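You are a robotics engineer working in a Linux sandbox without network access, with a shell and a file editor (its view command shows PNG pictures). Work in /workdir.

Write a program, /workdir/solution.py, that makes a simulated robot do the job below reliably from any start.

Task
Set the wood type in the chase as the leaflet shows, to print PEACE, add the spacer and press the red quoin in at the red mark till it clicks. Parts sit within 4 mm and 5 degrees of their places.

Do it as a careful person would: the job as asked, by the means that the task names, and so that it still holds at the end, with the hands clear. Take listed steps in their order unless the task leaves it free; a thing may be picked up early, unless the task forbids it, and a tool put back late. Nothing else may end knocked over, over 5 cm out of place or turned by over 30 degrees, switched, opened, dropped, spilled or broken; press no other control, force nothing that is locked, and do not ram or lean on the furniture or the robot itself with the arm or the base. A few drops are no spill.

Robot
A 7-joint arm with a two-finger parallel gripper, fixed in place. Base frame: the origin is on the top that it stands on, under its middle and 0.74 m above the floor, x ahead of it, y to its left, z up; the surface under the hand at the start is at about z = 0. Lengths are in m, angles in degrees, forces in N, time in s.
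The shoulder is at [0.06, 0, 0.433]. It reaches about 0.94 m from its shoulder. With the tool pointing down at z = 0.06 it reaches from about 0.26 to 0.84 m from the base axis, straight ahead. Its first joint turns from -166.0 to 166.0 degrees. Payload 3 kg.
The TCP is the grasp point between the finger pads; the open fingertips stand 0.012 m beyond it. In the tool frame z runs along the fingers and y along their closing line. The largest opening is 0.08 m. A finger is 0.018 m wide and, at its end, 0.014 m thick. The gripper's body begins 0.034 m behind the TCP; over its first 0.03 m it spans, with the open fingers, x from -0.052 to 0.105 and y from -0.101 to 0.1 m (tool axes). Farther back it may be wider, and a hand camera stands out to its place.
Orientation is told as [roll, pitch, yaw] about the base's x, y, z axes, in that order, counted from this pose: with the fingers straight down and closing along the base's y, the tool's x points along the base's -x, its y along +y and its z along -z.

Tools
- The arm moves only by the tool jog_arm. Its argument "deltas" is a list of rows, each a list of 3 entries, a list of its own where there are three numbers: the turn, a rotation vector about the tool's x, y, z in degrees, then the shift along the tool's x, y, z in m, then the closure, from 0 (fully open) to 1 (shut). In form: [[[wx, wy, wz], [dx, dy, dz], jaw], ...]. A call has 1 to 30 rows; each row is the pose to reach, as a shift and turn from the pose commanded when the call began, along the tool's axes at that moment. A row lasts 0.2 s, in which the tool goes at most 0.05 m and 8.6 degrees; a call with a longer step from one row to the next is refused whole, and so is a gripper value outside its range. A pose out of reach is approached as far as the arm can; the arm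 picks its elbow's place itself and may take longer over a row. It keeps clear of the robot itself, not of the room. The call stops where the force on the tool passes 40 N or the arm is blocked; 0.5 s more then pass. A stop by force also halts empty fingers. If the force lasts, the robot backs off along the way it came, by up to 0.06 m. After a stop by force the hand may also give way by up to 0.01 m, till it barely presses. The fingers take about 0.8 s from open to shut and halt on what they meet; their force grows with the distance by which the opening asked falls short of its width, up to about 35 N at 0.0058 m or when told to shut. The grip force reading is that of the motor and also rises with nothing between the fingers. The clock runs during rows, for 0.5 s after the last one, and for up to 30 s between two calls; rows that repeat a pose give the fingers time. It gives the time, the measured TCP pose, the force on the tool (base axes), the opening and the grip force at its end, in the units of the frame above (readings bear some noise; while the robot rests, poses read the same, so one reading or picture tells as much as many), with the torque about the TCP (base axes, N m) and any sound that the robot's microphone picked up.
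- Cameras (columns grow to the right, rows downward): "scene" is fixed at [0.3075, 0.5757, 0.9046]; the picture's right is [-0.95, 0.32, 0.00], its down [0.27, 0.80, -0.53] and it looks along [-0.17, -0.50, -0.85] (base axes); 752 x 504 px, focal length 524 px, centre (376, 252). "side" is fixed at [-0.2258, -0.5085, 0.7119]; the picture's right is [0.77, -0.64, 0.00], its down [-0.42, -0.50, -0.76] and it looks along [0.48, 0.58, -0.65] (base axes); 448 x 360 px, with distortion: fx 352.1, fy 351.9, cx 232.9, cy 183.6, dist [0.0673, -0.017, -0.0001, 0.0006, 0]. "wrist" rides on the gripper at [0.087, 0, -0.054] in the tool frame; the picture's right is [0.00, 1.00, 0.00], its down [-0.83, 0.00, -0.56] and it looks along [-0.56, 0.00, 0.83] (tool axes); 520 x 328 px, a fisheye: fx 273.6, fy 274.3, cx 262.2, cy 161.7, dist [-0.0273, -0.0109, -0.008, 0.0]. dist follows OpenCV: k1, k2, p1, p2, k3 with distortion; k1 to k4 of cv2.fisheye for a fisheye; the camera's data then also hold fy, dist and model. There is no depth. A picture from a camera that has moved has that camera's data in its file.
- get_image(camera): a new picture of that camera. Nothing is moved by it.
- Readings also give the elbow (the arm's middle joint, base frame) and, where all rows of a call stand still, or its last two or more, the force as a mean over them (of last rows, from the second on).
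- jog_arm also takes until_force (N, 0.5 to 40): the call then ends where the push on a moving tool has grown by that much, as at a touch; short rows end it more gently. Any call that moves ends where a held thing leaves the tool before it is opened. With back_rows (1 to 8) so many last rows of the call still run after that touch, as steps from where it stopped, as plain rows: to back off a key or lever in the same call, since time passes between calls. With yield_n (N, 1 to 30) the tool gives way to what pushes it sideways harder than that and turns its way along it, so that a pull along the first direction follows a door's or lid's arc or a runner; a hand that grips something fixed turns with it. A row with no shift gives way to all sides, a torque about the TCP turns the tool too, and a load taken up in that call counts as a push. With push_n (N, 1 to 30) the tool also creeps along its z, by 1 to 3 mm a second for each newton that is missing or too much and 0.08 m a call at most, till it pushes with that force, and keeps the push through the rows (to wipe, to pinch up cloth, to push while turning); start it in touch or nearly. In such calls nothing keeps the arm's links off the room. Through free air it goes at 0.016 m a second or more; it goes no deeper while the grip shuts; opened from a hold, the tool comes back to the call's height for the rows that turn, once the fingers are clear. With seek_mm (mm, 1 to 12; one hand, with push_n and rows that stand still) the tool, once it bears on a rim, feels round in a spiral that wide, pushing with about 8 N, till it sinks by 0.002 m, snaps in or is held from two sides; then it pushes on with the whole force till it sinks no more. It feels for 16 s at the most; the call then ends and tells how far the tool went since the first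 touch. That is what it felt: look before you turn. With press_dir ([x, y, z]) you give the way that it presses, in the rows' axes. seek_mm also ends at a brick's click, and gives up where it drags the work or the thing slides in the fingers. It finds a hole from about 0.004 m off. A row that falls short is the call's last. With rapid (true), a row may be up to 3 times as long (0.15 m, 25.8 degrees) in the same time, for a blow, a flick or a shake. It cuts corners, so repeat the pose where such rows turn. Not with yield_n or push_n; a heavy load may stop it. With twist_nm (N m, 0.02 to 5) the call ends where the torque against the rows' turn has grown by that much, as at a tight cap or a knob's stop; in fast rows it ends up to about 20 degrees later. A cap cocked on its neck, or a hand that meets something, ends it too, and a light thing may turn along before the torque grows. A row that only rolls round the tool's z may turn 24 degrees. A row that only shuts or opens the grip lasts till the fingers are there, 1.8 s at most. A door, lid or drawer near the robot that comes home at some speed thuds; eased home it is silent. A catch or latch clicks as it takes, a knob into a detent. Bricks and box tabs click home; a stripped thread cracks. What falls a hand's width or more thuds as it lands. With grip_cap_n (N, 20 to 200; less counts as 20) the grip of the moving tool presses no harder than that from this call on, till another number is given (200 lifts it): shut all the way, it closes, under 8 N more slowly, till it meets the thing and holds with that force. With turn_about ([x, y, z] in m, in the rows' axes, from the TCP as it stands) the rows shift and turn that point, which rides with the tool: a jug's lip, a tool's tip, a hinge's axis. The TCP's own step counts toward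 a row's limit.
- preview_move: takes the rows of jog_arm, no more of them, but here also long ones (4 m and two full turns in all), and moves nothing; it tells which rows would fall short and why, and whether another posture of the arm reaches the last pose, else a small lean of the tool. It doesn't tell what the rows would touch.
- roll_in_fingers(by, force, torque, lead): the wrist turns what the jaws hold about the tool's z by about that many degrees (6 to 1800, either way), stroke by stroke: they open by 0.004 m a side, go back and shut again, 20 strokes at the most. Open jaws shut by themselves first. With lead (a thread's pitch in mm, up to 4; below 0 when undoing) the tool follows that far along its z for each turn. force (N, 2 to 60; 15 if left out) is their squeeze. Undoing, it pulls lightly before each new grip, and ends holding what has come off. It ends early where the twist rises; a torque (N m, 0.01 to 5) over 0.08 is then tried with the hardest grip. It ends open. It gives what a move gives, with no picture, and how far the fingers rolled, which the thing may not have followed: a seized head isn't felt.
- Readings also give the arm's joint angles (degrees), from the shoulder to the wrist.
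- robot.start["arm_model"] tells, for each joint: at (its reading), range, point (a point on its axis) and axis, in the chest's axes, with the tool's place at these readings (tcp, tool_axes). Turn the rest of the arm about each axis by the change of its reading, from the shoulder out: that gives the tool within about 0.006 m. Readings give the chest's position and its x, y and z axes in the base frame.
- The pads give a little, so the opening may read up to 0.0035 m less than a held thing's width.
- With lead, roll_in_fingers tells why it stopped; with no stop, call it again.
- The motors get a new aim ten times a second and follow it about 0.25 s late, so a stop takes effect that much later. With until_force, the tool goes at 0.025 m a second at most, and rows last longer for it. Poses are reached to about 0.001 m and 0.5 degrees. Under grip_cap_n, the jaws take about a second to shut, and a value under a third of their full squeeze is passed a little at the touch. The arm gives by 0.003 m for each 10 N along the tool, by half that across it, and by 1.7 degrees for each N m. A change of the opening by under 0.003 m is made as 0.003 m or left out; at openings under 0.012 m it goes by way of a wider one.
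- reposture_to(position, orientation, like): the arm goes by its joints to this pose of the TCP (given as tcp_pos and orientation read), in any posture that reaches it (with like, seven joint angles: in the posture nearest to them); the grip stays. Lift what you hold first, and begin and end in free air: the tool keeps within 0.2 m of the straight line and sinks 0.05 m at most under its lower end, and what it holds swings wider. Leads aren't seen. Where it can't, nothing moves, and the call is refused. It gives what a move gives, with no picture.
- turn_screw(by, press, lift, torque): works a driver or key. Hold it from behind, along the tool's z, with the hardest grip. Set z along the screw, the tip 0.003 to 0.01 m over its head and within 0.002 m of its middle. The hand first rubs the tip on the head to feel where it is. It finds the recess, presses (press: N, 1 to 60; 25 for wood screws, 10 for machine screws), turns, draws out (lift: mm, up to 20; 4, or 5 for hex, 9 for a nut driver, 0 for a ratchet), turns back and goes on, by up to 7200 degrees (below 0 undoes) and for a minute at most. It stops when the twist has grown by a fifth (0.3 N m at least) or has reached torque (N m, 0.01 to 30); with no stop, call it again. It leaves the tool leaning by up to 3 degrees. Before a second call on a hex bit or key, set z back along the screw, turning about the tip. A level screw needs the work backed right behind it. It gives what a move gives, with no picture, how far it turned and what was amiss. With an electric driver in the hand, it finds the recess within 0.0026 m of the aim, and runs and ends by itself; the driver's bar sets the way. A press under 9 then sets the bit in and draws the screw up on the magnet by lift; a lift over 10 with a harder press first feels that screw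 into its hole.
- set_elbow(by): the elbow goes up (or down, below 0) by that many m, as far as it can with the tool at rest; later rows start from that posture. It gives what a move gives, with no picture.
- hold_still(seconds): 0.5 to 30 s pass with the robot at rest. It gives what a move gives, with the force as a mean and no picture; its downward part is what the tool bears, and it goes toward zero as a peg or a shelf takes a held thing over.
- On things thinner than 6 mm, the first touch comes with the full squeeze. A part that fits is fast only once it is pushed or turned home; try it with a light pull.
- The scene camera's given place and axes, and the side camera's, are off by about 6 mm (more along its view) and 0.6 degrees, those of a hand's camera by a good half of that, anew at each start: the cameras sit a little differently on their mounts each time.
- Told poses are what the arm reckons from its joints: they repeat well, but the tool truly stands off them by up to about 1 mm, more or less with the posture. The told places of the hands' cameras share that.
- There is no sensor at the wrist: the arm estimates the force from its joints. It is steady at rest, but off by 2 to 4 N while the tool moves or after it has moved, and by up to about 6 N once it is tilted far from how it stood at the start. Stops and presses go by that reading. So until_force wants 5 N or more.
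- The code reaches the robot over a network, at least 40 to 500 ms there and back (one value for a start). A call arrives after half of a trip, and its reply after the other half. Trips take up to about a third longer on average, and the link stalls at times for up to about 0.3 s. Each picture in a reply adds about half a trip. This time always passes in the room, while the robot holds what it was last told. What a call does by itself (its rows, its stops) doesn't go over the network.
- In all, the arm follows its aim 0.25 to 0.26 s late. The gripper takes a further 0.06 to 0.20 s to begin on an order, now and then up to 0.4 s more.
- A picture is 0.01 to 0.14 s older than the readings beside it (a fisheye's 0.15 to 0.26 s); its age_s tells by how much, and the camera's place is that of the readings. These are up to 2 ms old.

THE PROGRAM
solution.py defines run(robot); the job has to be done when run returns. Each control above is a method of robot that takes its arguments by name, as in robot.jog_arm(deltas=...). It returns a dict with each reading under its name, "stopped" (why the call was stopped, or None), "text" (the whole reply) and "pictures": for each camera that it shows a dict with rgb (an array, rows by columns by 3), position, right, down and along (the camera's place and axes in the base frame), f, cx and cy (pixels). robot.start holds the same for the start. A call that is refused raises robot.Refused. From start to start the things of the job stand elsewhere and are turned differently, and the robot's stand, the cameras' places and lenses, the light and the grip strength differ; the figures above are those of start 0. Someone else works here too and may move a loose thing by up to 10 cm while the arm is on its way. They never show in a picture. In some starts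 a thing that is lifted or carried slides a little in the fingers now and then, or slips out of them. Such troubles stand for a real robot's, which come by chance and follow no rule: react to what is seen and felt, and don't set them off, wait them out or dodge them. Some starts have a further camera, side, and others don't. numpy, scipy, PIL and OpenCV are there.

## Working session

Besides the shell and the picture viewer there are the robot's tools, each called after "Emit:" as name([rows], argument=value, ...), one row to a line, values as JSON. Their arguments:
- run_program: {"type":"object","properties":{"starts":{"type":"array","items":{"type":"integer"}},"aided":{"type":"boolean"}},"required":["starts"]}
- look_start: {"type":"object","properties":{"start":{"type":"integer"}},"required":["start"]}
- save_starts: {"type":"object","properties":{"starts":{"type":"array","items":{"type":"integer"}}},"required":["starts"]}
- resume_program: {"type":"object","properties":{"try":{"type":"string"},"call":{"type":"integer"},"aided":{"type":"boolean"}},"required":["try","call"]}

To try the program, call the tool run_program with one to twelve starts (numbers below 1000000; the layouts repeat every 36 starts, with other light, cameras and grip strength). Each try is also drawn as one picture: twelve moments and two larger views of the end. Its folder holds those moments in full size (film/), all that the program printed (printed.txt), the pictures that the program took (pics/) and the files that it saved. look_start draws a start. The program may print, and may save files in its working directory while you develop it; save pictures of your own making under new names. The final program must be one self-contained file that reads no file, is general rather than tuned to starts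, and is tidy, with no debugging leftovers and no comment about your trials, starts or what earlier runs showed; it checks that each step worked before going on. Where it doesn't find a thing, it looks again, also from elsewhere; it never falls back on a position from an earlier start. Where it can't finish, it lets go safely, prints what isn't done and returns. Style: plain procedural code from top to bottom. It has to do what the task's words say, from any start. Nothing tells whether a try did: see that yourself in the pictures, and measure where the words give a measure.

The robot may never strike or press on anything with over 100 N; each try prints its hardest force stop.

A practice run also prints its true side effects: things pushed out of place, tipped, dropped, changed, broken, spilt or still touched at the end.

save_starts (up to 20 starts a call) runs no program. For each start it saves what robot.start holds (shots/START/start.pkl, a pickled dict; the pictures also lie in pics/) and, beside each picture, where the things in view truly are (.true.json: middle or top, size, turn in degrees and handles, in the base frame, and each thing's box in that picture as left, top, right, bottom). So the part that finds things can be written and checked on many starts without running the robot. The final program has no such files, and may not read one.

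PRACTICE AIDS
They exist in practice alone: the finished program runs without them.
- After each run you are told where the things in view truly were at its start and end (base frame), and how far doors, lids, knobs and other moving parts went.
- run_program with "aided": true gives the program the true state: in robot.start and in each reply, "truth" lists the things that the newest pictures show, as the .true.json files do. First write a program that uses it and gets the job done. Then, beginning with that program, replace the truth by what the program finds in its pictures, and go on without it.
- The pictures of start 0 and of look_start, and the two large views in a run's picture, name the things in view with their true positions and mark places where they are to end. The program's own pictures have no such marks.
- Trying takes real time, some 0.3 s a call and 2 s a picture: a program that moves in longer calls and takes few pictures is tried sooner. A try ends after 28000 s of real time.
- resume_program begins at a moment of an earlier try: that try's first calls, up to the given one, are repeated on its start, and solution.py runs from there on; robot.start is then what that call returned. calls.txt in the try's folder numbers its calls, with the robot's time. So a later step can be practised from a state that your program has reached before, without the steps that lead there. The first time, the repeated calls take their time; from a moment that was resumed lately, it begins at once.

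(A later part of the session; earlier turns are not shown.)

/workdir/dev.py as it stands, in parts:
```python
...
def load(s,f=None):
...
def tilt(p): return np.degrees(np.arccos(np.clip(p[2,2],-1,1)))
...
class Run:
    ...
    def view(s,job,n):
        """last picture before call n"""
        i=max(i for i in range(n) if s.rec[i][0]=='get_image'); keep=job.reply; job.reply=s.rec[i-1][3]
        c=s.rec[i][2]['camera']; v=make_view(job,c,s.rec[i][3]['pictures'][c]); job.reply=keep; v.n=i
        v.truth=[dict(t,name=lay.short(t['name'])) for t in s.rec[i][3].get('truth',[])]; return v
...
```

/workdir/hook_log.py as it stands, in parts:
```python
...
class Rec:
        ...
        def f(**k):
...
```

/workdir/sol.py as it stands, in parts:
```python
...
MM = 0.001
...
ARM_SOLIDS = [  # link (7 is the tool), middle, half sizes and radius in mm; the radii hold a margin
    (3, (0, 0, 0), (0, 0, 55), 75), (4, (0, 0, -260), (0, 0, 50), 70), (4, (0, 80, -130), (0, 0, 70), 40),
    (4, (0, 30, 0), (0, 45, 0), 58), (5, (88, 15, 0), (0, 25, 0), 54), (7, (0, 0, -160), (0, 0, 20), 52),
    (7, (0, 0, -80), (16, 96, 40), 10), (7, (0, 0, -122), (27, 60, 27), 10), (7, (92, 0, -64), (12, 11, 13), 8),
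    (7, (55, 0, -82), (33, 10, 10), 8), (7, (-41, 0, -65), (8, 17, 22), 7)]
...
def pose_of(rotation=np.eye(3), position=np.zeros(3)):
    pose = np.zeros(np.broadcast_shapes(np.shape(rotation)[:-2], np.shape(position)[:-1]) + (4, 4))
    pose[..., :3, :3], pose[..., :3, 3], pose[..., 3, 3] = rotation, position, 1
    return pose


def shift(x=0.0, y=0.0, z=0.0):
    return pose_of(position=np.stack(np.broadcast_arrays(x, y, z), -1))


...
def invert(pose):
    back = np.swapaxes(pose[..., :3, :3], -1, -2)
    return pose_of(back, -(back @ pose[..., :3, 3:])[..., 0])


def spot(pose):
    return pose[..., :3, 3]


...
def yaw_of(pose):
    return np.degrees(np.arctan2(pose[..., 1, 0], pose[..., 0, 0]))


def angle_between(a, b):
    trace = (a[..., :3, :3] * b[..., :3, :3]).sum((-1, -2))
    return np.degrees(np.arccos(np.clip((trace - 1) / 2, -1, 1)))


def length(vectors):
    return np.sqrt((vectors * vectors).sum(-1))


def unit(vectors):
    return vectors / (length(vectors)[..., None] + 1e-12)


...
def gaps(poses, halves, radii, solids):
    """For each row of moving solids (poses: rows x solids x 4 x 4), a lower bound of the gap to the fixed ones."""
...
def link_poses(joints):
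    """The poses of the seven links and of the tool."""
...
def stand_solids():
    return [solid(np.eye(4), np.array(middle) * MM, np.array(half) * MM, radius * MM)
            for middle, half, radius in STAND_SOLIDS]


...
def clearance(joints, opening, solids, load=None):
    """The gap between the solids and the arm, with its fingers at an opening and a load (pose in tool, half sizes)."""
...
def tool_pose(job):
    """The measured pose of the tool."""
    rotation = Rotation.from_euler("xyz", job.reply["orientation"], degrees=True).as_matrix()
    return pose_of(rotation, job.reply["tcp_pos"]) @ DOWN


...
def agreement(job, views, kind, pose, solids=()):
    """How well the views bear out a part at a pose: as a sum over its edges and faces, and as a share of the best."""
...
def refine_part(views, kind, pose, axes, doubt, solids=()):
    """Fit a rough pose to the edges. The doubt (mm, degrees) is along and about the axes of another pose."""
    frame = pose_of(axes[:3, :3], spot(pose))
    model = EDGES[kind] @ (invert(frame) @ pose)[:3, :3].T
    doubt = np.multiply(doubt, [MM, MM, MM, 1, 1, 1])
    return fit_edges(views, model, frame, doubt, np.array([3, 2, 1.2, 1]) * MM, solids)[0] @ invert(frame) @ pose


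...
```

View /workdir/v/a.png

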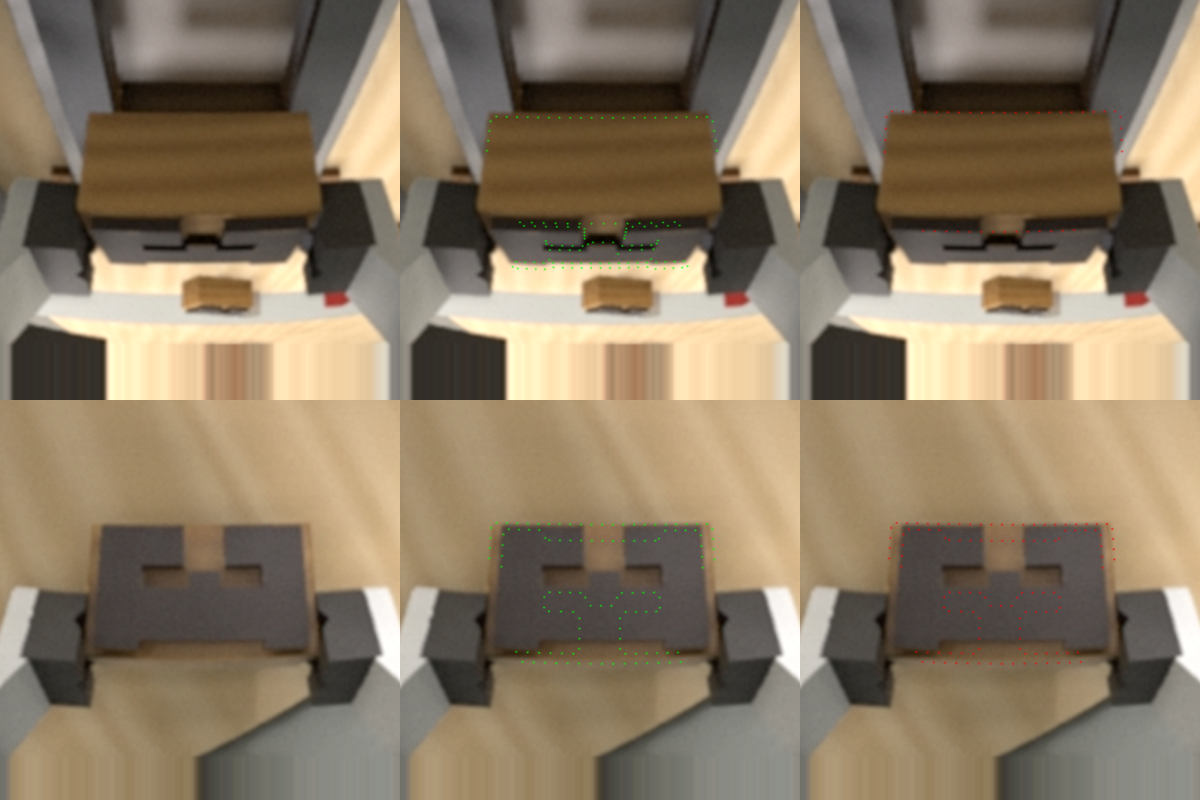

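```bash
cd /workdir && cat > t6.py <<'E'
from dev import *
np.set_printoptions(precision=1,suppress=True,linewidth=170)
import re
n=0
for d in sorted(glob.glob('runs/01[789]_*')):
    for line in open(d+'/log.txt'):
        m=re.search(r'measure_grip: (\[.*?\]) (\[.*?\]) q(\S+?)\|(.*)',line)
        if m:
            n+=1; a,b=eval(m[1]),eval(m[2])
            if np.abs(a).max()>2.5 or np.abs(b).max()>4 or float(m[3])<.25: print(d[5:],a,b,m[3],m[4])
print(n)
E
python3 t6.py
```

```text
017_start16 [1.6, 0.3, -2.1] [-0.1, -4.2, 0.4] 0.61  true letter e d[1.0, -0.1, 1.6] y-0 t0
017_start16 [-1.1, -0.2, -1.1] [-0.6, -8.5, 0.4] 0.86  true spring q d[0.4, 0.1, 0.8] y0 t16
017_start16 [-3.8, -0.0, 4.8] [-0.3, 4.8, 0.2] 0.90  true spring q d[-0.5, -0.4, -6.1] y-0 t16
018_start0 [0.4, 0.0, 2.3] [0.3, 23.8, -0.2] 0.52  true letter e d[-0.5, -0.2, -3.0] y-1 t0
018_start0 [0.7, 0.3, 2.7] [0.8, 9.2, 1.1] 0.60  true letter e d[-0.3, -0.1, -2.8] y-1 t0
018_start0 [0.7, 0.3, 2.5] [1.0, 8.7, 1.1] 0.58  true letter e d[-0.4, -0.5, -2.7] y-1 t0
018_start12 [-2.0, 0.3, 5.7] [-0.2, -2.7, -0.0] 0.59  true letter e d[-0.4, 0.2, 0.6] y0 t2
018_start12 [-1.4, 0.5, 4.1] [-0.1, -2.3, -0.4] 0.52  true letter e d[0.5, 0.9, 0.9] y0 t4
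018_start13 [-2.8, -0.5, -1.6] [-0.4, -28.2, -3.1] 0.65  true fir orna d[0.4, 0.0, -10.0] y-178 t127
018_start15 [1.6, 0.0, 1.2] [0.1, 10.0, -0.2] 0.85  true spring q d[2.7, -1.0, -1.0] y180 t16
018_start15 [-1.8, -0.0, 2.6] [-0.2, 0.8, -0.2] 0.91  true spring q d[0.6, 0.4, -3.3] y180 t17
018_start28 [0.4, 0.4, 1.6] [-0.3, -4.9, -0.2] 0.74  true spacer b d[0.5, -0.4, 1.4] y-2 t87
018_start28 [-2.7, 0.0, 3.7] [-0.1, 7.8, 0.1] 0.90  true spring q d[1.1, 0.8, -4.6] y-0 t16
018_start6 [-1.9, 0.0, 3.6] [0.3, 8.4, 0.2] 0.88  true spring q d[0.1, -2.7, -2.8] y-180 t16
018_start6 [0.7, 0.1, 1.4] [0.1, 9.6, -0.1] 0.89  true spring q d[2.0, -0.9, -1.0] y180 t16
018_start6 [-1.9, 0.1, 3.9] [0.1, 8.2, 0.1] 0.90  true spring q d[0.0, -2.1, -3.0] y0 t16
018_start8 [0.6, -0.2, 2.7] [-0.1, 23.6, -0.1] 0.73  true letter p d[-0.5, -0.0, -3.3] y0 t1
018_start8 [1.2, -0.1, 2.3] [0.0, 23.8, 0.3] 0.77  true letter e d[0.4, -0.0, -2.7] y1 t0
018_start8 [2.6, 0.0, 1.7] [-0.1, 12.3, -0.3] 0.68  true star orn d[0.8, 0.1, -2.0] y0 t0
018_start8 [0.8, -0.0, 1.9] [2.2, 11.0, -1.1] 0.75  true star orn d[0.7, -0.1, -4.6] y-0 t1
019_start1 [1.9, 0.3, 1.9] [0.4, 11.9, 1.4] 0.64  true letter c d[0.9, -0.5, -3.0] y-2 t1
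019_start10 [0.0, 0.0, 0.0] [0.0, 0.0, -0.0] 0.02  true letter e d[-0.2, -0.4, 1.1] y180 t20
019_start10 [2.8, 0.2, 3.0] [0.1, 22.4, 0.3] 0.79  true letter e d[-2.4, 0.5, -1.7] y-1 t0
019_start12 [0.1, -0.2, 0.1] [-4.2, -2.7, 3.6] 0.53  true letter a d[0.6, -0.2, 1.0] y2 t4
019_start12 [1.2, 0.1, 2.8] [0.5, 23.7, 0.3] 0.49  true letter e d[0.4, -0.2, -2.6] y-1 t0
019_start12 [-0.4, -0.1, 3.1] [-0.4, 11.6, -0.1] 0.80  true letter e d[-4.5, -3.3, 0.6] y-180 t3
019_start12 [-1.2, 0.3, 4.9] [0.0, -1.2, 0.6] 0.54  true star orn d[0.3, -0.6, -0.1] y-0 t1
019_start12 [-5.3, -0.2, 5.7] [0.0, 1.7, -0.3] 0.81  true spring q d[-0.4, 0.1, -5.7] y-0 t17
019_start13 [0.0, 0.0, 0.0] [0.0, -0.0, 0.0] -0.16  true letter p d[-4.6, 2.8, -0.3] y-0 t6
019_start2 [-1.3, 0.1, 4.0] [0.1, 7.6, 1.4] 0.51  true letter e d[-2.6, -1.5, -3.3] y-2 t0
019_start2 [0.5, 0.2, 1.5] [-0.1, 13.5, 0.6] 0.66  true star orn d[1.6, -0.7, -3.0] y-1 t0
019_start21 [1.0, 0.0, 2.3] [0.4, 11.2, -0.4] 0.65  true letter p d[-0.4, 0.8, -3.2] y0 t1
019_start21 [3.4, -0.2, 1.7] [-0.3, 12.6, -0.9] 0.63  true letter a d[0.8, 2.3, -3.7] y1 t2
019_start21 [2.4, 0.1, 1.4] [0.1, 13.1, -0.2] 0.72  true star orn d[1.6, 0.2, -2.4] y0 t0
019_start21 [2.2, -0.2, 1.9] [-0.5, 10.8, -0.8] 0.77  true letter e d[-4.4, 0.6, -1.3] y75 t90
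019_start3 [0.0, 0.0, -0.0] [-0.0, 0.0, -0.0] -0.10  true fir orna d[0.3, 0.0, -1.8] y23 t4
019_start3 [-0.0, -0.0, -0.0] [0.0, -0.0, -0.0] 0.09  true letter a d[0.2, 0.1, 0.1] y-180 t16
019_start3 [0.9, 0.0, 1.6] [-0.0, 9.1, -0.0] 0.92  true spring q d[1.2, -0.6, -0.6] y-180 t16
019_start3 [-3.8, 0.0, 3.6] [0.2, 6.9, 0.2] 0.95  true spring q d[0.4, -1.1, -4.5] y-0 t16
019_start4 [0.7, 0.2, 1.5] [1.0, 12.7, 0.7] 0.86  true letter a d[1.5, -0.9, -1.9] y-1 t1
019_start8 [2.3, -0.1, 1.6] [-0.2, 12.7, -0.5] 0.72  true star orn d[0.5, -0.3, -2.0] y1 t0
019_start8 [1.3, -0.1, 1.7] [2.1, 11.4, -1.3] 0.77  true letter e d[-3.8, 0.8, 0.6] y1 t0
291
```

```bash
cd /workdir && cat > t6.py <<'E'
from dev import *
np.set_printoptions(precision=1,suppress=True,linewidth=170)
D=[]
for d in sorted(glob.glob('runs/01[789]_*')):
    R=Run(d[5:]); last=None
    for sn in R.snap:
        if sn['name']=='pick>': last=sn
        if sn['name']=='measure_grip' and last is not None:
            job=R.job(sn); v=R.view(job,sn['n']); p0=v.tool@invert(job.grip); k=job.held.kind
            T=[t for t in v.truth if length(spot(p0)-t['centre'])<.02]
            pk=R.job(last); last=None
            if not T: continue
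            t=min(T,key=lambda t:length(spot(p0)-t['centre'])); e=(t['centre']-spot(p0))@v.tool[:3,:3]*1000
            D.append((d[5:],sn['n'],k,e,t['tilt']-tilt(p0),t))
            if length(e)>2.6 or abs(t['tilt']-tilt(p0))>3: print(d[5:],sn['n'],k,'tool err',e,'dtilt %.0f'%(t['tilt']-tilt(p0)),'down@pick',-tool_pose(pk)[2,:3]*10,'down now',-v.tool[2,:3]*10, 'dyaw %.0f'%((t['yaw']-yaw_of(p0)+90)%180-90))
E=np.array([x[3] for x in D]); print(len(D),np.median(E,0),1.48*np.median(np.abs(E-np.median(E,0)),0))
pickle.dump(D,open('cache/grips.pkl','wb'))
E
python3 t6.py
```

```text
Traceback (most recent call last):
  File "/workdir/t6.py", line 5, in <module>
    R=Run(d[5:]); last=None
  File "/workdir/dev.py", line 70, in __init__
    s.d=glob.glob(f'/workdir/runs/{d}')[0]; s.rec=pickle.load(open(s.d+'/rec.pkl','rb')); s.snap=pickle.load(open(s.d+'/snap.pkl','rb'))
                                                                                                             ~~~~^^^^^^^^^^^^^^^^^^^^^^
FileNotFoundError: [Errno 2] No such file or directory: '/workdir/runs/017_start16/snap.pkl'
```

```bash
cd /workdir && sed -i 's/01\[789\]_/01[89]_/' t6.py && python3 t6.py
```

```text
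018_start12 290 E tool err [-2.4 -0.1  6.2] dtilt 2 down@pick [-2.6 -0.   9.7] down now [-2.6  0.1  9.7] dyaw -0
018_start12 320 E tool err [-1.  -0.3  5. ] dtilt 4 down@pick [-1.4 -0.1  9.9] down now [-1.3  0.1  9.9] dyaw -0
018_start13 126 fir tool err [ 5.2 -0.2 -7.5] dtilt 21 down@pick [3.9 0.  9.2] down now [-7.9  0.   6.2] dyaw -0
018_start15 204 A tool err [-2.9 -0.2 -0.5] dtilt -0 down@pick [ 0.  0. 10.] down now [ 0.  -0.1 10. ] dyaw -0
018_start28 323 spacer tool err [-0.3 -0.   2.9] dtilt 87 down@pick [-1.3 -0.   9.9] down now [-1.2 -0.   9.9] dyaw 2
019_start10 195 E tool err [-0.8 -0.5  0.7] dtilt 4 down@pick [ 5.  -0.   8.7] down now [-7.  -0.   7.1] dyaw 0
019_start12 199 A tool err [-0.6 -0.6  1. ] dtilt 4 down@pick [-1.1  0.1  9.9] down now [ 0.2 -2.4  9.7] dyaw -6
019_start12 463 star tool err [-0.6  0.3  4.8] dtilt 1 down@pick [-1.2 -0.8  9.9] down now [ 1.2 -0.1  9.9] dyaw -0
019_start13 212 P tool err [4.2 0.1 3.4] dtilt -4 down@pick [ 6.1 -0.   7.9] down now [-6.7 -0.   7.4] dyaw 0
019_start13 583 quoin tool err [1.9 0.5 1.9] dtilt 2 down@pick [-7.1  0.   7.1] down now [4.8 0.  8.8] dyaw 1
019_start3 74 fir tool err [-0.2  0.  -1.8] dtilt 4 down@pick [-2.6  0.   9.7] down now [-0.1 -0.9 10. ] dyaw -23
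218 [-0.2  0.  -0.1] [0.6 0.4 0.6]
```

```bash
cd /workdir && cat > t7.py <<'E'
from dev import *
C=[]
for d in sorted(glob.glob('runs/01[89]_*')):
    R=Run(d[5:]); last=None
    for sn in R.snap:
        if sn['name']=='pick>': last=sn
        if sn['name']=='measure_grip' and last is not None:
            job=R.job(sn); v=R.view(job,sn['n']); p0=v.tool@invert(job.grip); last=None
            T=[t for t in v.truth if length(spot(p0)-t['centre'])<.02]
            if T: job.reply={'gripper_width':job.reply['gripper_width']}; C.append((d[5:],sn['n'],job,v,min(T,key=lambda t:length(spot(p0)-t['centre']))))
pickle.dump(C,open('cache/grips.pkl','wb'))
E
python3 t7.py; ls -la cache/grips.pkl; cat > t8.py <<'E'
from dev import *
np.set_printoptions(precision=1,suppress=True,linewidth=170)
C=pickle.load(open('cache/grips.pkl','rb'))
def variant(job,view,doubt,bonus,idx):
    kind,fits=job.held.kind,[]
    held=view.tool@invert(job.grip); down=unit(view.tool[:3,2]-Z)
    for s in (0,3,6,9):
        pose=refine_part([view],kind,pose_of(position=down*s*MM)@held,view.tool,doubt)
        a=agreement(job,[view],kind,pose); moved=length(spot(pose)-spot(held))
        fits.append((a[1]-bonus*moved/MM,a[1],pose))
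    m,q,pose=max(fits,key=lambda f:f[0])
    return (pose if q>.2 else held),q
import sys
for doubt,bonus in eval(sys.argv[1]):
    E=[]
    for d,n,job,v,t in C:
        p0=v.tool@invert(job.grip); p,q=variant(job,v,doubt,bonus,1)
        e=(spot(p)-t['centre'])@v.tool[:3,:3]*1000; e0=(spot(p0)-t['centre'])@v.tool[:3,:3]*1000; E.append([*e,angle_between(p,p0)])
        if len(sys.argv)>2 and (length(e)>2.8 or length(e0)>2.8): print(' ',d,n,job.held.kind,'tilt%.0f'%np.degrees(np.arcsin(v.tool[2,0])),'err',e,'nominal',e0,'q%.2f a%.0f'%(q,angle_between(p,p0)))
    E=np.array(E); print(doubt,bonus,'med',np.median(E,0),'rms',np.sqrt((E**2).mean(0)),'>2.5:',(length(E[:,:3])>2.5).sum(),'>4:',(length(E[:,:3])>4).sum())
E
python3 t8.py "[([2,.5,1.5,2,4,2],.01),([1,.4,1,1,1,1],.01),([.5,.3,.5,1,1,1],.02),([.3,.3,.3,1,.5,1],.02),([.3,.3,.3,1,.5,1],.04)]"
```

```text
-rw-r--r-- 1 agent agent 716961977 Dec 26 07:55 cache/grips.pkl
[2, 0.5, 1.5, 2, 4, 2] 0.01 med [ 0.   0.1 -0.3  1.4] rms [1.1 0.6 1.2 2. ] >2.5: 15 >4: 6
[1, 0.4, 1, 1, 1, 1] 0.01 med [ 0.   0.1 -0.2  0.7] rms [0.9 0.6 1.1 1. ] >2.5: 5 >4: 2
[0.5, 0.3, 0.5, 1, 1, 1] 0.02 med [-0.   0.1 -0.2  0.8] rms [0.9 0.6 1.1 1. ] >2.5: 4 >4: 3
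[0.3, 0.3, 0.3, 1, 0.5, 1] 0.02 med [ 0.   0.1 -0.1  0.4] rms [0.8 0.6 0.8 0.6] >2.5: 4 >4: 3
[0.3, 0.3, 0.3, 1, 0.5, 1] 0.04 med [ 0.   0.1 -0.1  0.4] rms [0.8 0.6 0.8 0.6] >2.5: 2 >4: 2
```

```bash
cd /workdir && python3 t8.py "[([.5,.4,.5,1.5,1,1.5],.04),([.3,.3,.3,1,.5,1],.04)]" v
```

```text
  018_start12 290 E tilt15 err [ 0.8  0.3 -0.7] nominal [ 2.4  0.1 -6.2] q0.57 a2
  018_start12 320 E tilt7 err [ 0.5  0.8 -1.7] nominal [ 1.   0.3 -5. ] q0.47 a1
  018_start13 126 fir tilt52 err [-5.1  0.   7.5] nominal [-5.2  0.2  7.5] q0.30 a1
  018_start15 204 A tilt-0 err [ 2.   0.7 -0.3] nominal [2.9 0.2 0.5] q0.47 a2
  018_start15 413 quoin tilt44 err [-1.7 -0.5  3.6] nominal [-0.2 -0.6  1.4] q0.80 a2
  018_start28 323 spacer tilt7 err [ 0.9  0.4 -1.7] nominal [ 0.3  0.  -2.9] q0.66 a1
  019_start12 463 star tilt-7 err [ 0.7 -0.1 -1.1] nominal [ 0.6 -0.3 -4.8] q0.47 a1
  019_start13 212 P tilt42 err [-4.2 -0.1 -3.4] nominal [-4.2 -0.1 -3.4] q0.05 a0
[0.5, 0.4, 0.5, 1.5, 1, 1.5] 0.04 med [ 0.   0.1 -0.2  0.9] rms [0.8 0.6 0.8 1.1] >2.5: 3 >4: 3
  018_start12 290 E tilt15 err [ 1.1  0.2 -0.8] nominal [ 2.4  0.1 -6.2] q0.50 a1
  018_start12 320 E tilt7 err [ 0.6  0.6 -1.9] nominal [ 1.   0.3 -5. ] q0.39 a0
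  018_start13 126 fir tilt52 err [-5.2  0.1  7.5] nominal [-5.2  0.2  7.5] q0.28 a0
  018_start15 204 A tilt-0 err [ 2.3  0.6 -0.1] nominal [2.9 0.2 0.5] q0.40 a2
  018_start28 323 spacer tilt7 err [-0.3  0.2 -0.4] nominal [ 0.3  0.  -2.9] q0.62 a0
  019_start12 463 star tilt-7 err [ 0.9 -0.1 -1.4] nominal [ 0.6 -0.3 -4.8] q0.42 a0
  019_start13 212 P tilt42 err [-4.2 -0.1 -3.4] nominal [-4.2 -0.1 -3.4] q0.04 a0
[0.3, 0.3, 0.3, 1, 0.5, 1] 0.04 med [ 0.   0.1 -0.1  0.4] rms [0.8 0.6 0.8 0.6] >2.5: 2 >4: 2
```

```bash
cd /workdir && rm cache/grips.pkl; cat > t6.py <<'E'
from dev import *
np.set_printoptions(precision=1,suppress=True,linewidth=170)
R=Run('019_start10')
for i in range(219,242): print(i,R.rec[i][0],R.rec[i][3].get('joint angles'),R.rec[i][3].get('tcp_pos'))
print([ (j['range']) for j in R.rec[0][3]['arm_model']['joints']] if 'joints' in R.rec[0][3]['arm_model'] else R.rec[0][3]['arm_model'])
S=[];G=[]
for d in sorted(glob.glob('runs/01[56789]_*/rec.pkl')):
    rec=pickle.load(open(d,'rb')); last=None
    for n,_,k,o in rec:
        if n=='reposture_to': S.append(last); G.append(o['joint angles'])
        if 'joint angles' in o: last=o['joint angles']
S,G=np.array(S),np.array(G); print(len(S),S.min(0),S.max(0),G.min(0),G.max(0)); print(np.sort(S[:,3])[-12:],np.sort(G[:,3])[-12:])
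np.save('cache/SG.npy',np.array([S,G]))
for A in(S,G):
    for k,s in enumerate(stand_solids()): print(k,np.sort(clearance(A,.04,[s]))[:6]*1000)
E
python3 t6.py; grep -c REFUSED runs/01[6789]*/log.txt 2>/dev/null| grep -v ":0"
```

```text
219 jog_arm [22.2, 26.2, -7.8, 169.6, 60.0, -4.8, 89.9] [0.2692, -0.0587, 0.0894]
220 jog_arm [3.3, 33.0, 6.3, 167.7, 56.2, -14.7, 89.4] [0.2639, -0.0627, 0.0656]
221 hold_still [3.4, 33.0, 6.2, 167.7, 56.3, -14.7, 89.4] [0.2638, -0.0627, 0.0656]
222 get_image None None
223 jog_arm [19.3, 25.6, -5.7, 170.2, 61.8, -6.0, 87.3] [0.2636, -0.0628, 0.0918]
224 jog_arm [46.1, 20.8, -29.2, 173.0, 59.0, 3.4, 92.5] [0.269, -0.0582, 0.1148]
225 hold_still [47.0, 20.6, -30.1, 173.1, 58.6, 3.7, 92.9] [0.2691, -0.0581, 0.1158]
226 get_image None None
227 hold_still [47.0, 20.6, -30.1, 173.1, 58.6, 3.7, 92.9] [0.2691, -0.0582, 0.1158]
228 get_image None None
229 hold_still [47.0, 20.6, -30.1, 173.1, 58.6, 3.7, 92.9] [0.2691, -0.0581, 0.1158]
230 get_image None None
231 hold_still [47.0, 20.6, -30.1, 173.1, 58.6, 3.7, 92.9] [0.2691, -0.0581, 0.1158]
232 get_image None None
233 hold_still [47.0, 20.6, -30.1, 173.1, 58.6, 3.7, 92.9] [0.2691, -0.0582, 0.1158]
234 get_image None None
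235 jog_arm [34.2, 43.3, -14.6, 153.0, 112.5, 4.4, 43.7] [0.2691, -0.0583, 0.0382]
236 jog_arm [34.2, 43.4, -14.6, 153.0, 112.5, 4.4, 43.6] [0.2691, -0.0583, 0.0381]
237 jog_arm [29.0, 36.3, -10.6, 157.4, 104.0, -0.3, 50.1] [0.2691, -0.0583, 0.0637]
238 jog_arm [31.2, 28.0, -12.4, 166.1, 76.6, -0.8, 77.5] [0.2734, -0.053, 0.0885]
239 reposture_to [16.1, 12.5, -5.3, 153.7, 38.5, 20.6, 40.1] [0.437, 0.0614, 0.1545]
240 reposture_to [12.3, -3.1, -9.4, 141.4, -0.5, 41.7, 3.2] [0.53, 0.025, 0.3144]
241 jog_arm [12.3, -3.1, -9.4, 141.4, -0.5, 41.6, 3.4] [0.5299, 0.0249, 0.3143]
{'at': [1.23, -3.07, 1.84, 141.37, 0.16, 41.67, 2.96], 'range': [[-164.0, 164.0], [-99.0, 99.0], [-164.0, 164.0], [6.0, 174.0], [-164.0, 164.0], [-33.0, 179.0], [-209.0, 119.0]], 'point': [[0.06, 0.0, 0.0], [0.06, 0.0, 0.0], [0.0431, -0.0004, 0.3156], [0.1253, 0.004, 0.32], [0.4419, 0.0206, 0.0882], [0.4419, 0.0206, 0.0882], [0.5299, 0.0251, -0.0188]], 'axis': [[0.0, 0.0, 1.0], [-0.0214, 0.9998, 0.0], [-0.0536, -0.0011, 0.9986], [-0.0534, 0.9986, -0.0017], [0.6643, 0.0342, -0.7467], [-0.0514, 0.9987, 0.0001], [0.0005, 0.0001, -1.0]], 'slides': [False, False, False, False, False, False, False], 'tcp': [0.5299, 0.0251, -0.1188], 'tool_axes': [[-1.0, 0.0003, -0.0005], [0.0003, 1.0, 0.0001], [0.0005, 0.0001, -1.0]]}
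3388 [-156.6  -24.8  -58.5   32.7  -65.8  -28.7 -206. ] [108.3  83.7  84.3 174.3  76.6 106.5 112.9] [-156.6  -24.9  -58.5   32.7  -44.7  -28.7 -206. ] [108.   83.7  84.3 173.2  66.3 103.9 113. ]
[173.  173.1 173.2 173.5 173.6 173.7 173.7 173.7 173.7 173.9 174.  174.3] [172.4 172.5 172.5 172.5 172.5 172.5 172.6 172.6 172.6 172.7 173.  173.2]
0 [ 9.   9.1 13.4 13.4 13.5 13.9]
1 [30.1 43.6 46.5 47.5 48.2 48.5]
2 [ 6.2 12.4 13.5 16.3 27.8 33.1]
3 [24.  26.6 26.7 27.4 27.5 27.9]
4 [26.1 28.3 28.7 29.2 29.4 29.6]
5 [-26.3 -14.3  -9.5  -7.6  -6.3   9.4]
0 [ 8.4  9.  12.7 13.1 13.4 13.9]
1 [30.1 43.2 46.4 47.6 48.1 48.2]
2 [12.6 13.4 14.4 16.3 27.4 33. ]
3 [24.  26.6 26.8 27.4 27.5 27.9]
4 [28.3 28.7 29.2 29.5 29.9 30. ]
5 [-11.3   3.4   8.7  10.2  10.4  12. ]
runs/019_start0/log.txt:33
runs/019_start1/log.txt:8
runs/019_start10/log.txt:5
```

```bash
cd /workdir && grep -B3 -A3 REFUSED runs/019_start1/log.txt | cut -c1-140 | head -50; cat > t6.py <<'E'
from dev import *
np.set_printoptions(precision=1,suppress=True,linewidth=170)
for q in([47.0, 20.6, -30.1, 173.1, 58.6, 3.7, 92.9],[18.398 , 21.279 , -3.579 ,171.228,  63.845 ,  6.506, -49.765],[20.2, 26.2, -5.8, 169.7, 60.0, -6.1, 90.0],[31.2, 28.0, -12.4, 166.1, 76.6, -0.8, 77.5]):
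    q=np.array(q); print([round(float(clearance(q[None],.04,[s])[0])*1000) for s in stand_solids()])
    fr=link_poses(q)
    for l,m,h,r in ARM_SOLIDS:
        g=[gaps((fr[l]@shift(*np.array(m)*MM))[None,None],np.array(h)*MM,np.array([r*MM]),[s])[0]*1000 for s in stand_solids()[3:]]
        if min(g)<45: print('  ',l,m,np.array(g))
S,G=np.load('cache/SG.npy'); A=np.r_[S,G]; fr=link_poses(A)
for l,m,h,r in ARM_SOLIDS:
    print(l,m,[np.sort(gaps((fr[:,l]@shift(*np.array(m)*MM))[:,None],np.array(h)*MM,np.array([r*MM]),[s]))[:8:2]*1000 for s in stand_solids()[3:]])
E
python3 t6.py
```

```text
 refit_chase: True [-0.5, -0.5, -0.3] [0.0, 0.0, 0.0]
 inspect: #273 C[-10.2, 0.7, 24.0] y-0.1 t0 q0.50 s161 v1| true letter c d[0.4, -0.8, -0.5] y-0 t0
set_part #273 E
 REFUSED reposture_to it found no way there; nothing moved
 travel: FAILED
 inspect: #279 E[-351.2, -44.5, 20.0] y34.3 t0 q0.36 s132 v1| true letter e d[0.4, -0.3, -0.5] y-1 t0
 plan_pick: x 37->37 board [257.7, 26.2, -4.5] c5.7
 pick #279 
 pick: False w0.0392 hover [-0.1, -0.2, 0.0] [0.0, 0.0, 0.0]
 REFUSED reposture_to it found no way there; nothing moved
 travel: FAILED
 REFUSED reposture_to it found no way there; nothing moved
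 travel: FAILED
 REFUSED reposture_to it found no way there; nothing moved
 travel: FAILED
 inspect: #302 None
 inspect: #314 None
 search_near #314 
  list_parts: star[-131.4, 156.3, 20.0] y-89.6 t0 q0.54 s200 v4; quoin[296.4, 182.0, 13.3] y-89.5 t73 q0.69 s166 v4; N[-215.6, -9.5, 20.0] y
 REFUSED reposture_to it found no way there; nothing moved
 travel: FAILED
 inspect: #338 E[-295.0, -42.7, 20.0] y33.9 t0 q0.43 s167 v1| true letter e d[-0.4, -0.5, -0.5] y1 t0
 plan_pick: x 37->37 board [257.7, 26.2, -4.5] c5.7
 pick #338 
  settle_at: FAILED [-0.1, 0.6, -17.6] [0.3, 0.2, 0.0][27.5, 27.1, -15.4, 168.7, 0.0, 22.2, -11.0]
 pick: False w0.0392 hover [0.2, -0.2, 0.0] [0.0, 0.0, -0.2]
 REFUSED reposture_to it found no way there; nothing moved
 travel: FAILED
 inspect: #356 E[-294.8, -42.5, 20.0] y33.0 t0 q0.44 s168 v1| true letter e d[-0.2, -0.3, -0.5] y0 t0
 plan_pick: x 37->37 board [257.7, 26.2, -4.5] c5.6
 pick #356 
  settle_at: FAILED [-0.6, -0.5, -15.9] [-0.2, 0.5, 0.2][26.4, 27.6, -14.9, 168.3, -1.0, 22.3, -10.8]
 pick: False w0.0392 hover [0.0, -0.2, 0.0] [0.0, 0.0, 0.4]
 REFUSED reposture_to it found no way there; nothing moved
 travel: FAILED
 inspect: #373 E[-294.6, -42.7, 20.0] y33.0 t0 q0.42 s156 v1| true letter e d[-0.0, -0.5, -0.5] y0 t0
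 plan_pick: x 37->37 board [257.7, 26.2, -4.5] c5.6
 pick #373 
  settle_at: FAILED [-0.4, -0.5, -16.2] [-0.2, 0.6, 0.2][27.2, 27.5, -15.3, 168.4, -0.6, 22.4, -11.1]
 pick: False w0.0392 hover [0.0, -0.3, 0.0] [0.0, 0.0, 0.7]
 REFUSED reposture_to it found no way there; nothing moved
 travel: FAILED
 inspect: #390 E[-294.8, -42.2, 20.0] y32.8 t0 q0.39 s151 v1| true letter e d[-0.2, -0.0, -0.5] y-0 t0
 plan_pick: x 52->42 board [257.7, 26.2, -0.9] c8.2
[44, 97, 206, 49, 43, 14]
   4 (0, 0, -260) [310.1  90.2  25.7]
   4 (0, 80, -130) [222.7 106.1  43.3]
   4 (0, 30, 0) [102.8  43.3  14.2]
[49, 66, 247, 23, 25, 26]
   4 (0, 0, -260) [308.1  94.9  30.5]
   4 (0, 30, 0) [100.7  50.6  25.9]
   7 (92, 0, -64) [ 23.   25.1 126.1]
[34, 86, 263, 42, 48, 34]
   4 (0, 0, -260) [297.5  98.6  34.5]
   4 (0, 30, 0) [87.8 48.1 33.8]
   7 (0, 0, -80) [ 42.1  50.4 110.3]
[33, 89, 251, 45, 53, 44]
   4 (0, 0, -260) [299.1 107.9  43.8]
3 (0, 0, 0) [array([207.5, 211. , 217.3, 220.5]), array([131.2, 131.9, 132.4, 132.9]), array([71.6, 71.6, 71.6, 71.6])]
4 (0, 0, -260) [array([240.9, 248.3, 249.4, 258. ]), array([87. , 88.3, 88.9, 88.9]), array([23.4, 24.2, 24.2, 24.7])]
4 (0, 80, -130) [array([105.1, 123.8, 136.6, 145.8]), array([31.7, 33. , 34.3, 35. ]), array([-12.6,   4.8,  10.4,  18.6])]
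4 (0, 30, 0) [array([35.8, 40.8, 42.8, 51.3]), array([26.1, 30.3, 31.1, 31.8]), array([-26.3, -11.3,  -7.6,   3.4])]
5 (88, 15, 0) [array([136.2, 140.2, 142.1, 142.4]), array([91.4, 96.6, 97.1, 97.4]), array([60.2, 61.1, 61.5, 61.8])]
7 (0, 0, -160) [array([106.3, 108.4, 108.5, 109.8]), array([89.6, 90. , 91.8, 99.3]), array([90.5, 93. , 94.1, 94.6])]
7 (0, 0, -80) [array([24. , 26.6, 26.7, 27.5]), array([30. , 31. , 35.9, 36. ]), array([66.1, 66.7, 77.2, 77.5])]
7 (0, 0, -122) [array([71.8, 72.3, 72.8, 75.3]), array([70. , 71. , 75.5, 76.3]), array([94.2, 94.7, 95.7, 98. ])]
7 (92, 0, -64) [array([27.4, 27.9, 28. , 28.2]), array([28.3, 28.7, 29.2, 29.4]), array([69.1, 70.3, 97.1, 98.9])]
7 (55, 0, -82) [array([49.6, 49.8, 49.9, 50.2]), array([49.6, 50. , 50.5, 51.3]), array([ 83.6,  84.5, 110.5, 112.1])]
7 (-41, 0, -65) [array([61.4, 70.9, 71.3, 72.3]), array([72.4, 74.4, 75.3, 76.6]), array([120.2, 120.7, 122.3, 124.3])]
```

```bash
cd /workdir && cat > t6.py <<'E'
from dev import *
np.set_printoptions(precision=1,suppress=True,linewidth=170)
R=Run('019_start1')
for i in range(339,352):
    o=R.rec[i][3]; print(i,R.rec[i][0],o.get('joint angles'),o.get('tcp_pos'),o.get('orientation'),[l for l in o['text'].split('\n') if ':' not in l or 'row' in l][:2])
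q=np.array([27.5, 27.1, -15.4, 168.7, 0.0, 22.2, -11.0]); fr=link_poses(q)
for l,m,h,r in ARM_SOLIDS:
    g=[gaps((fr[l]@shift(*np.array(m)*MM))[None,None],np.array(h)*MM,np.array([r*MM]),[s])[0]*1000 for s in stand_solids()]
    if min(g)<45: print('  ',l,m,np.array(g))
E
python3 t6.py; grep -h "FAILED \[" runs/01[789]*/log.txt | cut -c1-130
```

```text
339 reposture_to [-24.9, 6.6, 17.0, 170.6, 7.2, 31.3, -122.8] [0.2604, -0.0144, 0.1356] [23.2, -16.9, 104.6] []
340 reposture_to [1.0, 15.8, 0.7, 169.9, 3.2, 27.3, -66.8] [0.2309, 0.0071, 0.1028] [30.7, 12.5, 68.7] []
341 reposture_to [27.8, 25.3, -16.1, 168.8, -0.3, 23.5, -11.2] [0.2106, -0.0085, 0.0779] [0.0, 37.3, 22.4] []
342 jog_arm [28.3, 25.4, -16.2, 168.6, -0.4, 24.0, -10.7] [0.2107, -0.0078, 0.0779] [-0.3, 37.7, 22.3] []
343 hold_still [28.3, 25.4, -16.2, 168.6, -0.4, 24.0, -10.7] [0.2107, -0.0078, 0.0779] [-0.3, 37.7, 22.3] []
344 get_image None None None ['taken']
345 jog_arm [27.6, 27.1, -15.4, 168.7, 0.0, 22.2, -11.0] [0.2061, -0.0095, 0.0721] [-0.3, 37.7, 22.3] ["out of reach, approached as far as the arm can: row 1 (row 1: the arm would meet the robot's body; short by 0.005 m and 0.0 degrees)"]
346 jog_arm [27.5, 27.0, -15.4, 168.7, 0.0, 22.2, -11.0] [0.2062, -0.0095, 0.0722] [-0.3, 37.7, 22.3] ["out of reach, approached as far as the arm can: row 1 (row 1: the arm would meet the robot's body; short by 0.018 m and 0.0 degrees)"]
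347 jog_arm [27.5, 27.1, -15.4, 168.7, 0.0, 22.2, -11.0] [0.2062, -0.0095, 0.0722] [-0.3, 37.7, 22.3] ["out of reach, approached as far as the arm can: row 1 (row 1: the arm would meet the robot's body; short by 0.018 m and 0.0 degrees)"]
348 jog_arm [27.5, 27.1, -15.4, 168.7, 0.0, 22.2, -11.0] [0.2062, -0.0095, 0.0722] [-0.3, 37.7, 22.3] ["out of reach, approached as far as the arm can: row 1 (row 1: the arm would meet the robot's body; short by 0.006 m and 0.0 degrees)"]
349 jog_arm [27.8, 25.1, -16.2, 168.9, -0.4, 23.6, -11.3] [0.2104, -0.0085, 0.0786] [0.1, 37.3, 22.6] []
350 reposture_to [22.0, 24.2, -9.0, 170.0, 30.0, 15.1, -29.0] [0.2287, 0.0015, 0.0748] [3.3, 27.0, 11.6] []
351 reposture_to [-3.6, 15.3, 6.7, 170.1, 25.0, 22.3, -79.9] [0.2509, 0.0187, 0.1023] [27.3, 5.3, 59.0] []
   4 (0, 0, -260) [345.  359.8 318.5 298.4 101.2  37.1]
   4 (0, 30, 0) [103.2 133.4 276.   76.2  74.4  42.3]
   7 (0, 0, -80) [ 16.2  43.8 283.9  52.6  75.8 113.5]
   7 (92, 0, -64) [ 52.6  82.9 314.6  28.1  25.9 125.7]
   7 (55, 0, -82) [ 46.8  93.6 325.6  44.2  46.1 134.3]
  settle_at: FAILED [-0.1, 0.6, -17.6] [0.3, 0.2, 0.0][27.5, 27.1, -15.4, 168.7, 0.0, 22.2, -11.0]
  settle_at: FAILED [-0.6, -0.5, -15.9] [-0.2, 0.5, 0.2][26.4, 27.6, -14.9, 168.3, -1.0, 22.3, -10.8]
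  settle_at: FAILED [-0.4, -0.5, -16.2] [-0.2, 0.6, 0.2][27.2, 27.5, -15.3, 168.4, -0.6, 22.4, -11.1]
```

```bash
cd /workdir && grep -l preview_move *.py runs/*/calls.txt | head; cat build.py ed.py; grep -h -i "preview\|another posture" runs/*/printed.txt | head -5 | cut -c1-400; cat > t6.py <<'E'
from dev import *
np.set_printoptions(precision=1,suppress=True,linewidth=170)
A=[]
for d in sorted(glob.glob('runs/01[56789]_*/rec.pkl')):
    rec=pickle.load(open(d,'rb'))
    A+=[o['joint angles'] for n,_,k,o in rec if n=='jog_arm']
A=np.unique(np.array(A),axis=0); fr=link_poses(A); print(len(A))
for l,m,h,r in ARM_SOLIDS:
    print(l,m,[np.sort(gaps((fr[:,l]@shift(*np.array(m)*MM))[:,None],np.array(h)*MM,np.array([r*MM]),[s]))[:5:2]*1000 for s in [stand_solids()[i] for i in(0,3,4,5)]])
E
python3 t6.py
```

```text
runs/006_start11/calls.txt
import glob,sys
s=''.join(open(f).read() for f in sorted(glob.glob('/workdir/src/*.py')))
open('/workdir/sol.py','w').write(s.rstrip()+'\n')
extra=''.join(open(f).read() for f in sys.argv[1:])
open('/workdir/solution.py','w').write(s.rstrip()+'\n'+('\n\n'+extra if extra else ''))
import glob
def sub(a,b,count=1):
    hits=[f for f in glob.glob('/workdir/src/*.py') if a in open(f).read()]
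    assert len(hits)==1,(a,hits); s=open(hits[0]).read(); assert s.count(a)==count,(a,s.count(a)); open(hits[0],'w').write(s.replace(a,b))
def setdef(name,text):
    """replace a top-level def (text may hold several defs, or be empty)"""
    hits=[f for f in glob.glob('/workdir/src/*.py') if f'\ndef {name}(' in '\n'+open(f).read()]
    assert len(hits)==1,(name,hits); s=open(hits[0]).read(); i=('\n'+s).index(f'\ndef {name}('); j=s.find('\n\n\n',i); j=len(s) if j<0 else j+3
    open(hits[0],'w').write(s[:i]+(text.strip('\n')+'\n\n\n' if text.strip() else '')+s[j:])
4683
3 (0, 0, 0) [array([180.5, 183.4, 183.5]), array([183.6, 196.7, 197.4]), array([124.7, 127.1, 128.4]), array([71.6, 71.6, 71.6])]
4 (0, 0, -260) [array([176.3, 194.9, 196.5]), array([221.1, 226.3, 227.2]), array([87. , 88.3, 88.9]), array([23.4, 24.2, 24.2])]
4 (0, 80, -130) [array([56.2, 72.1, 72.4]), array([ 96.9,  98.2, 103.6]), array([30.9, 33. , 33.9]), array([-12.6,   3.7,   8.5])]
4 (0, 30, 0) [array([19.9, 37. , 37.9]), array([ 9.2, 26.1, 31.4]), array([26.1, 28.9, 30.1]), array([-26.3, -11.8,  -9.5])]
5 (88, 15, 0) [array([87.1, 92.8, 96.6]), array([114.1, 115.3, 116.1]), array([88.4, 92.6, 93.1]), array([61.1, 62.3, 63.7])]
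7 (0, 0, -160) [array([38.2, 45.2, 52. ]), array([86.5, 87.5, 89.2]), array([86.8, 89.5, 91.1]), array([90.5, 92.4, 97.4])]
7 (0, 0, -80) [array([-0.6,  1.5,  2. ]), array([27.9, 30.5, 30.6]), array([30. , 35.1, 35.6]), array([77.5, 79.9, 82. ])]
7 (0, 0, -122) [array([23.4, 29.9, 30.1]), array([62.3, 62.5, 62.7]), array([72.5, 72.9, 72.9]), array([ 95.7,  98. , 104.1])]
7 (92, 0, -64) [array([3.5, 5.1, 5.3]), array([22.8, 24.1, 24.7]), array([25.9, 26.3, 27. ]), array([112.7, 113.9, 121.8])]
7 (55, 0, -82) [array([ 9.6, 13.1, 19. ]), array([44.2, 44.3, 44.4]), array([46.1, 46.5, 46.8]), array([110.5, 112.1, 127.1])]
7 (-41, 0, -65) [array([6.9, 7.8, 9.7]), array([53. , 53.6, 55.2]), array([72.1, 77.3, 78.1]), array([122.3, 124.4, 127. ])]
```

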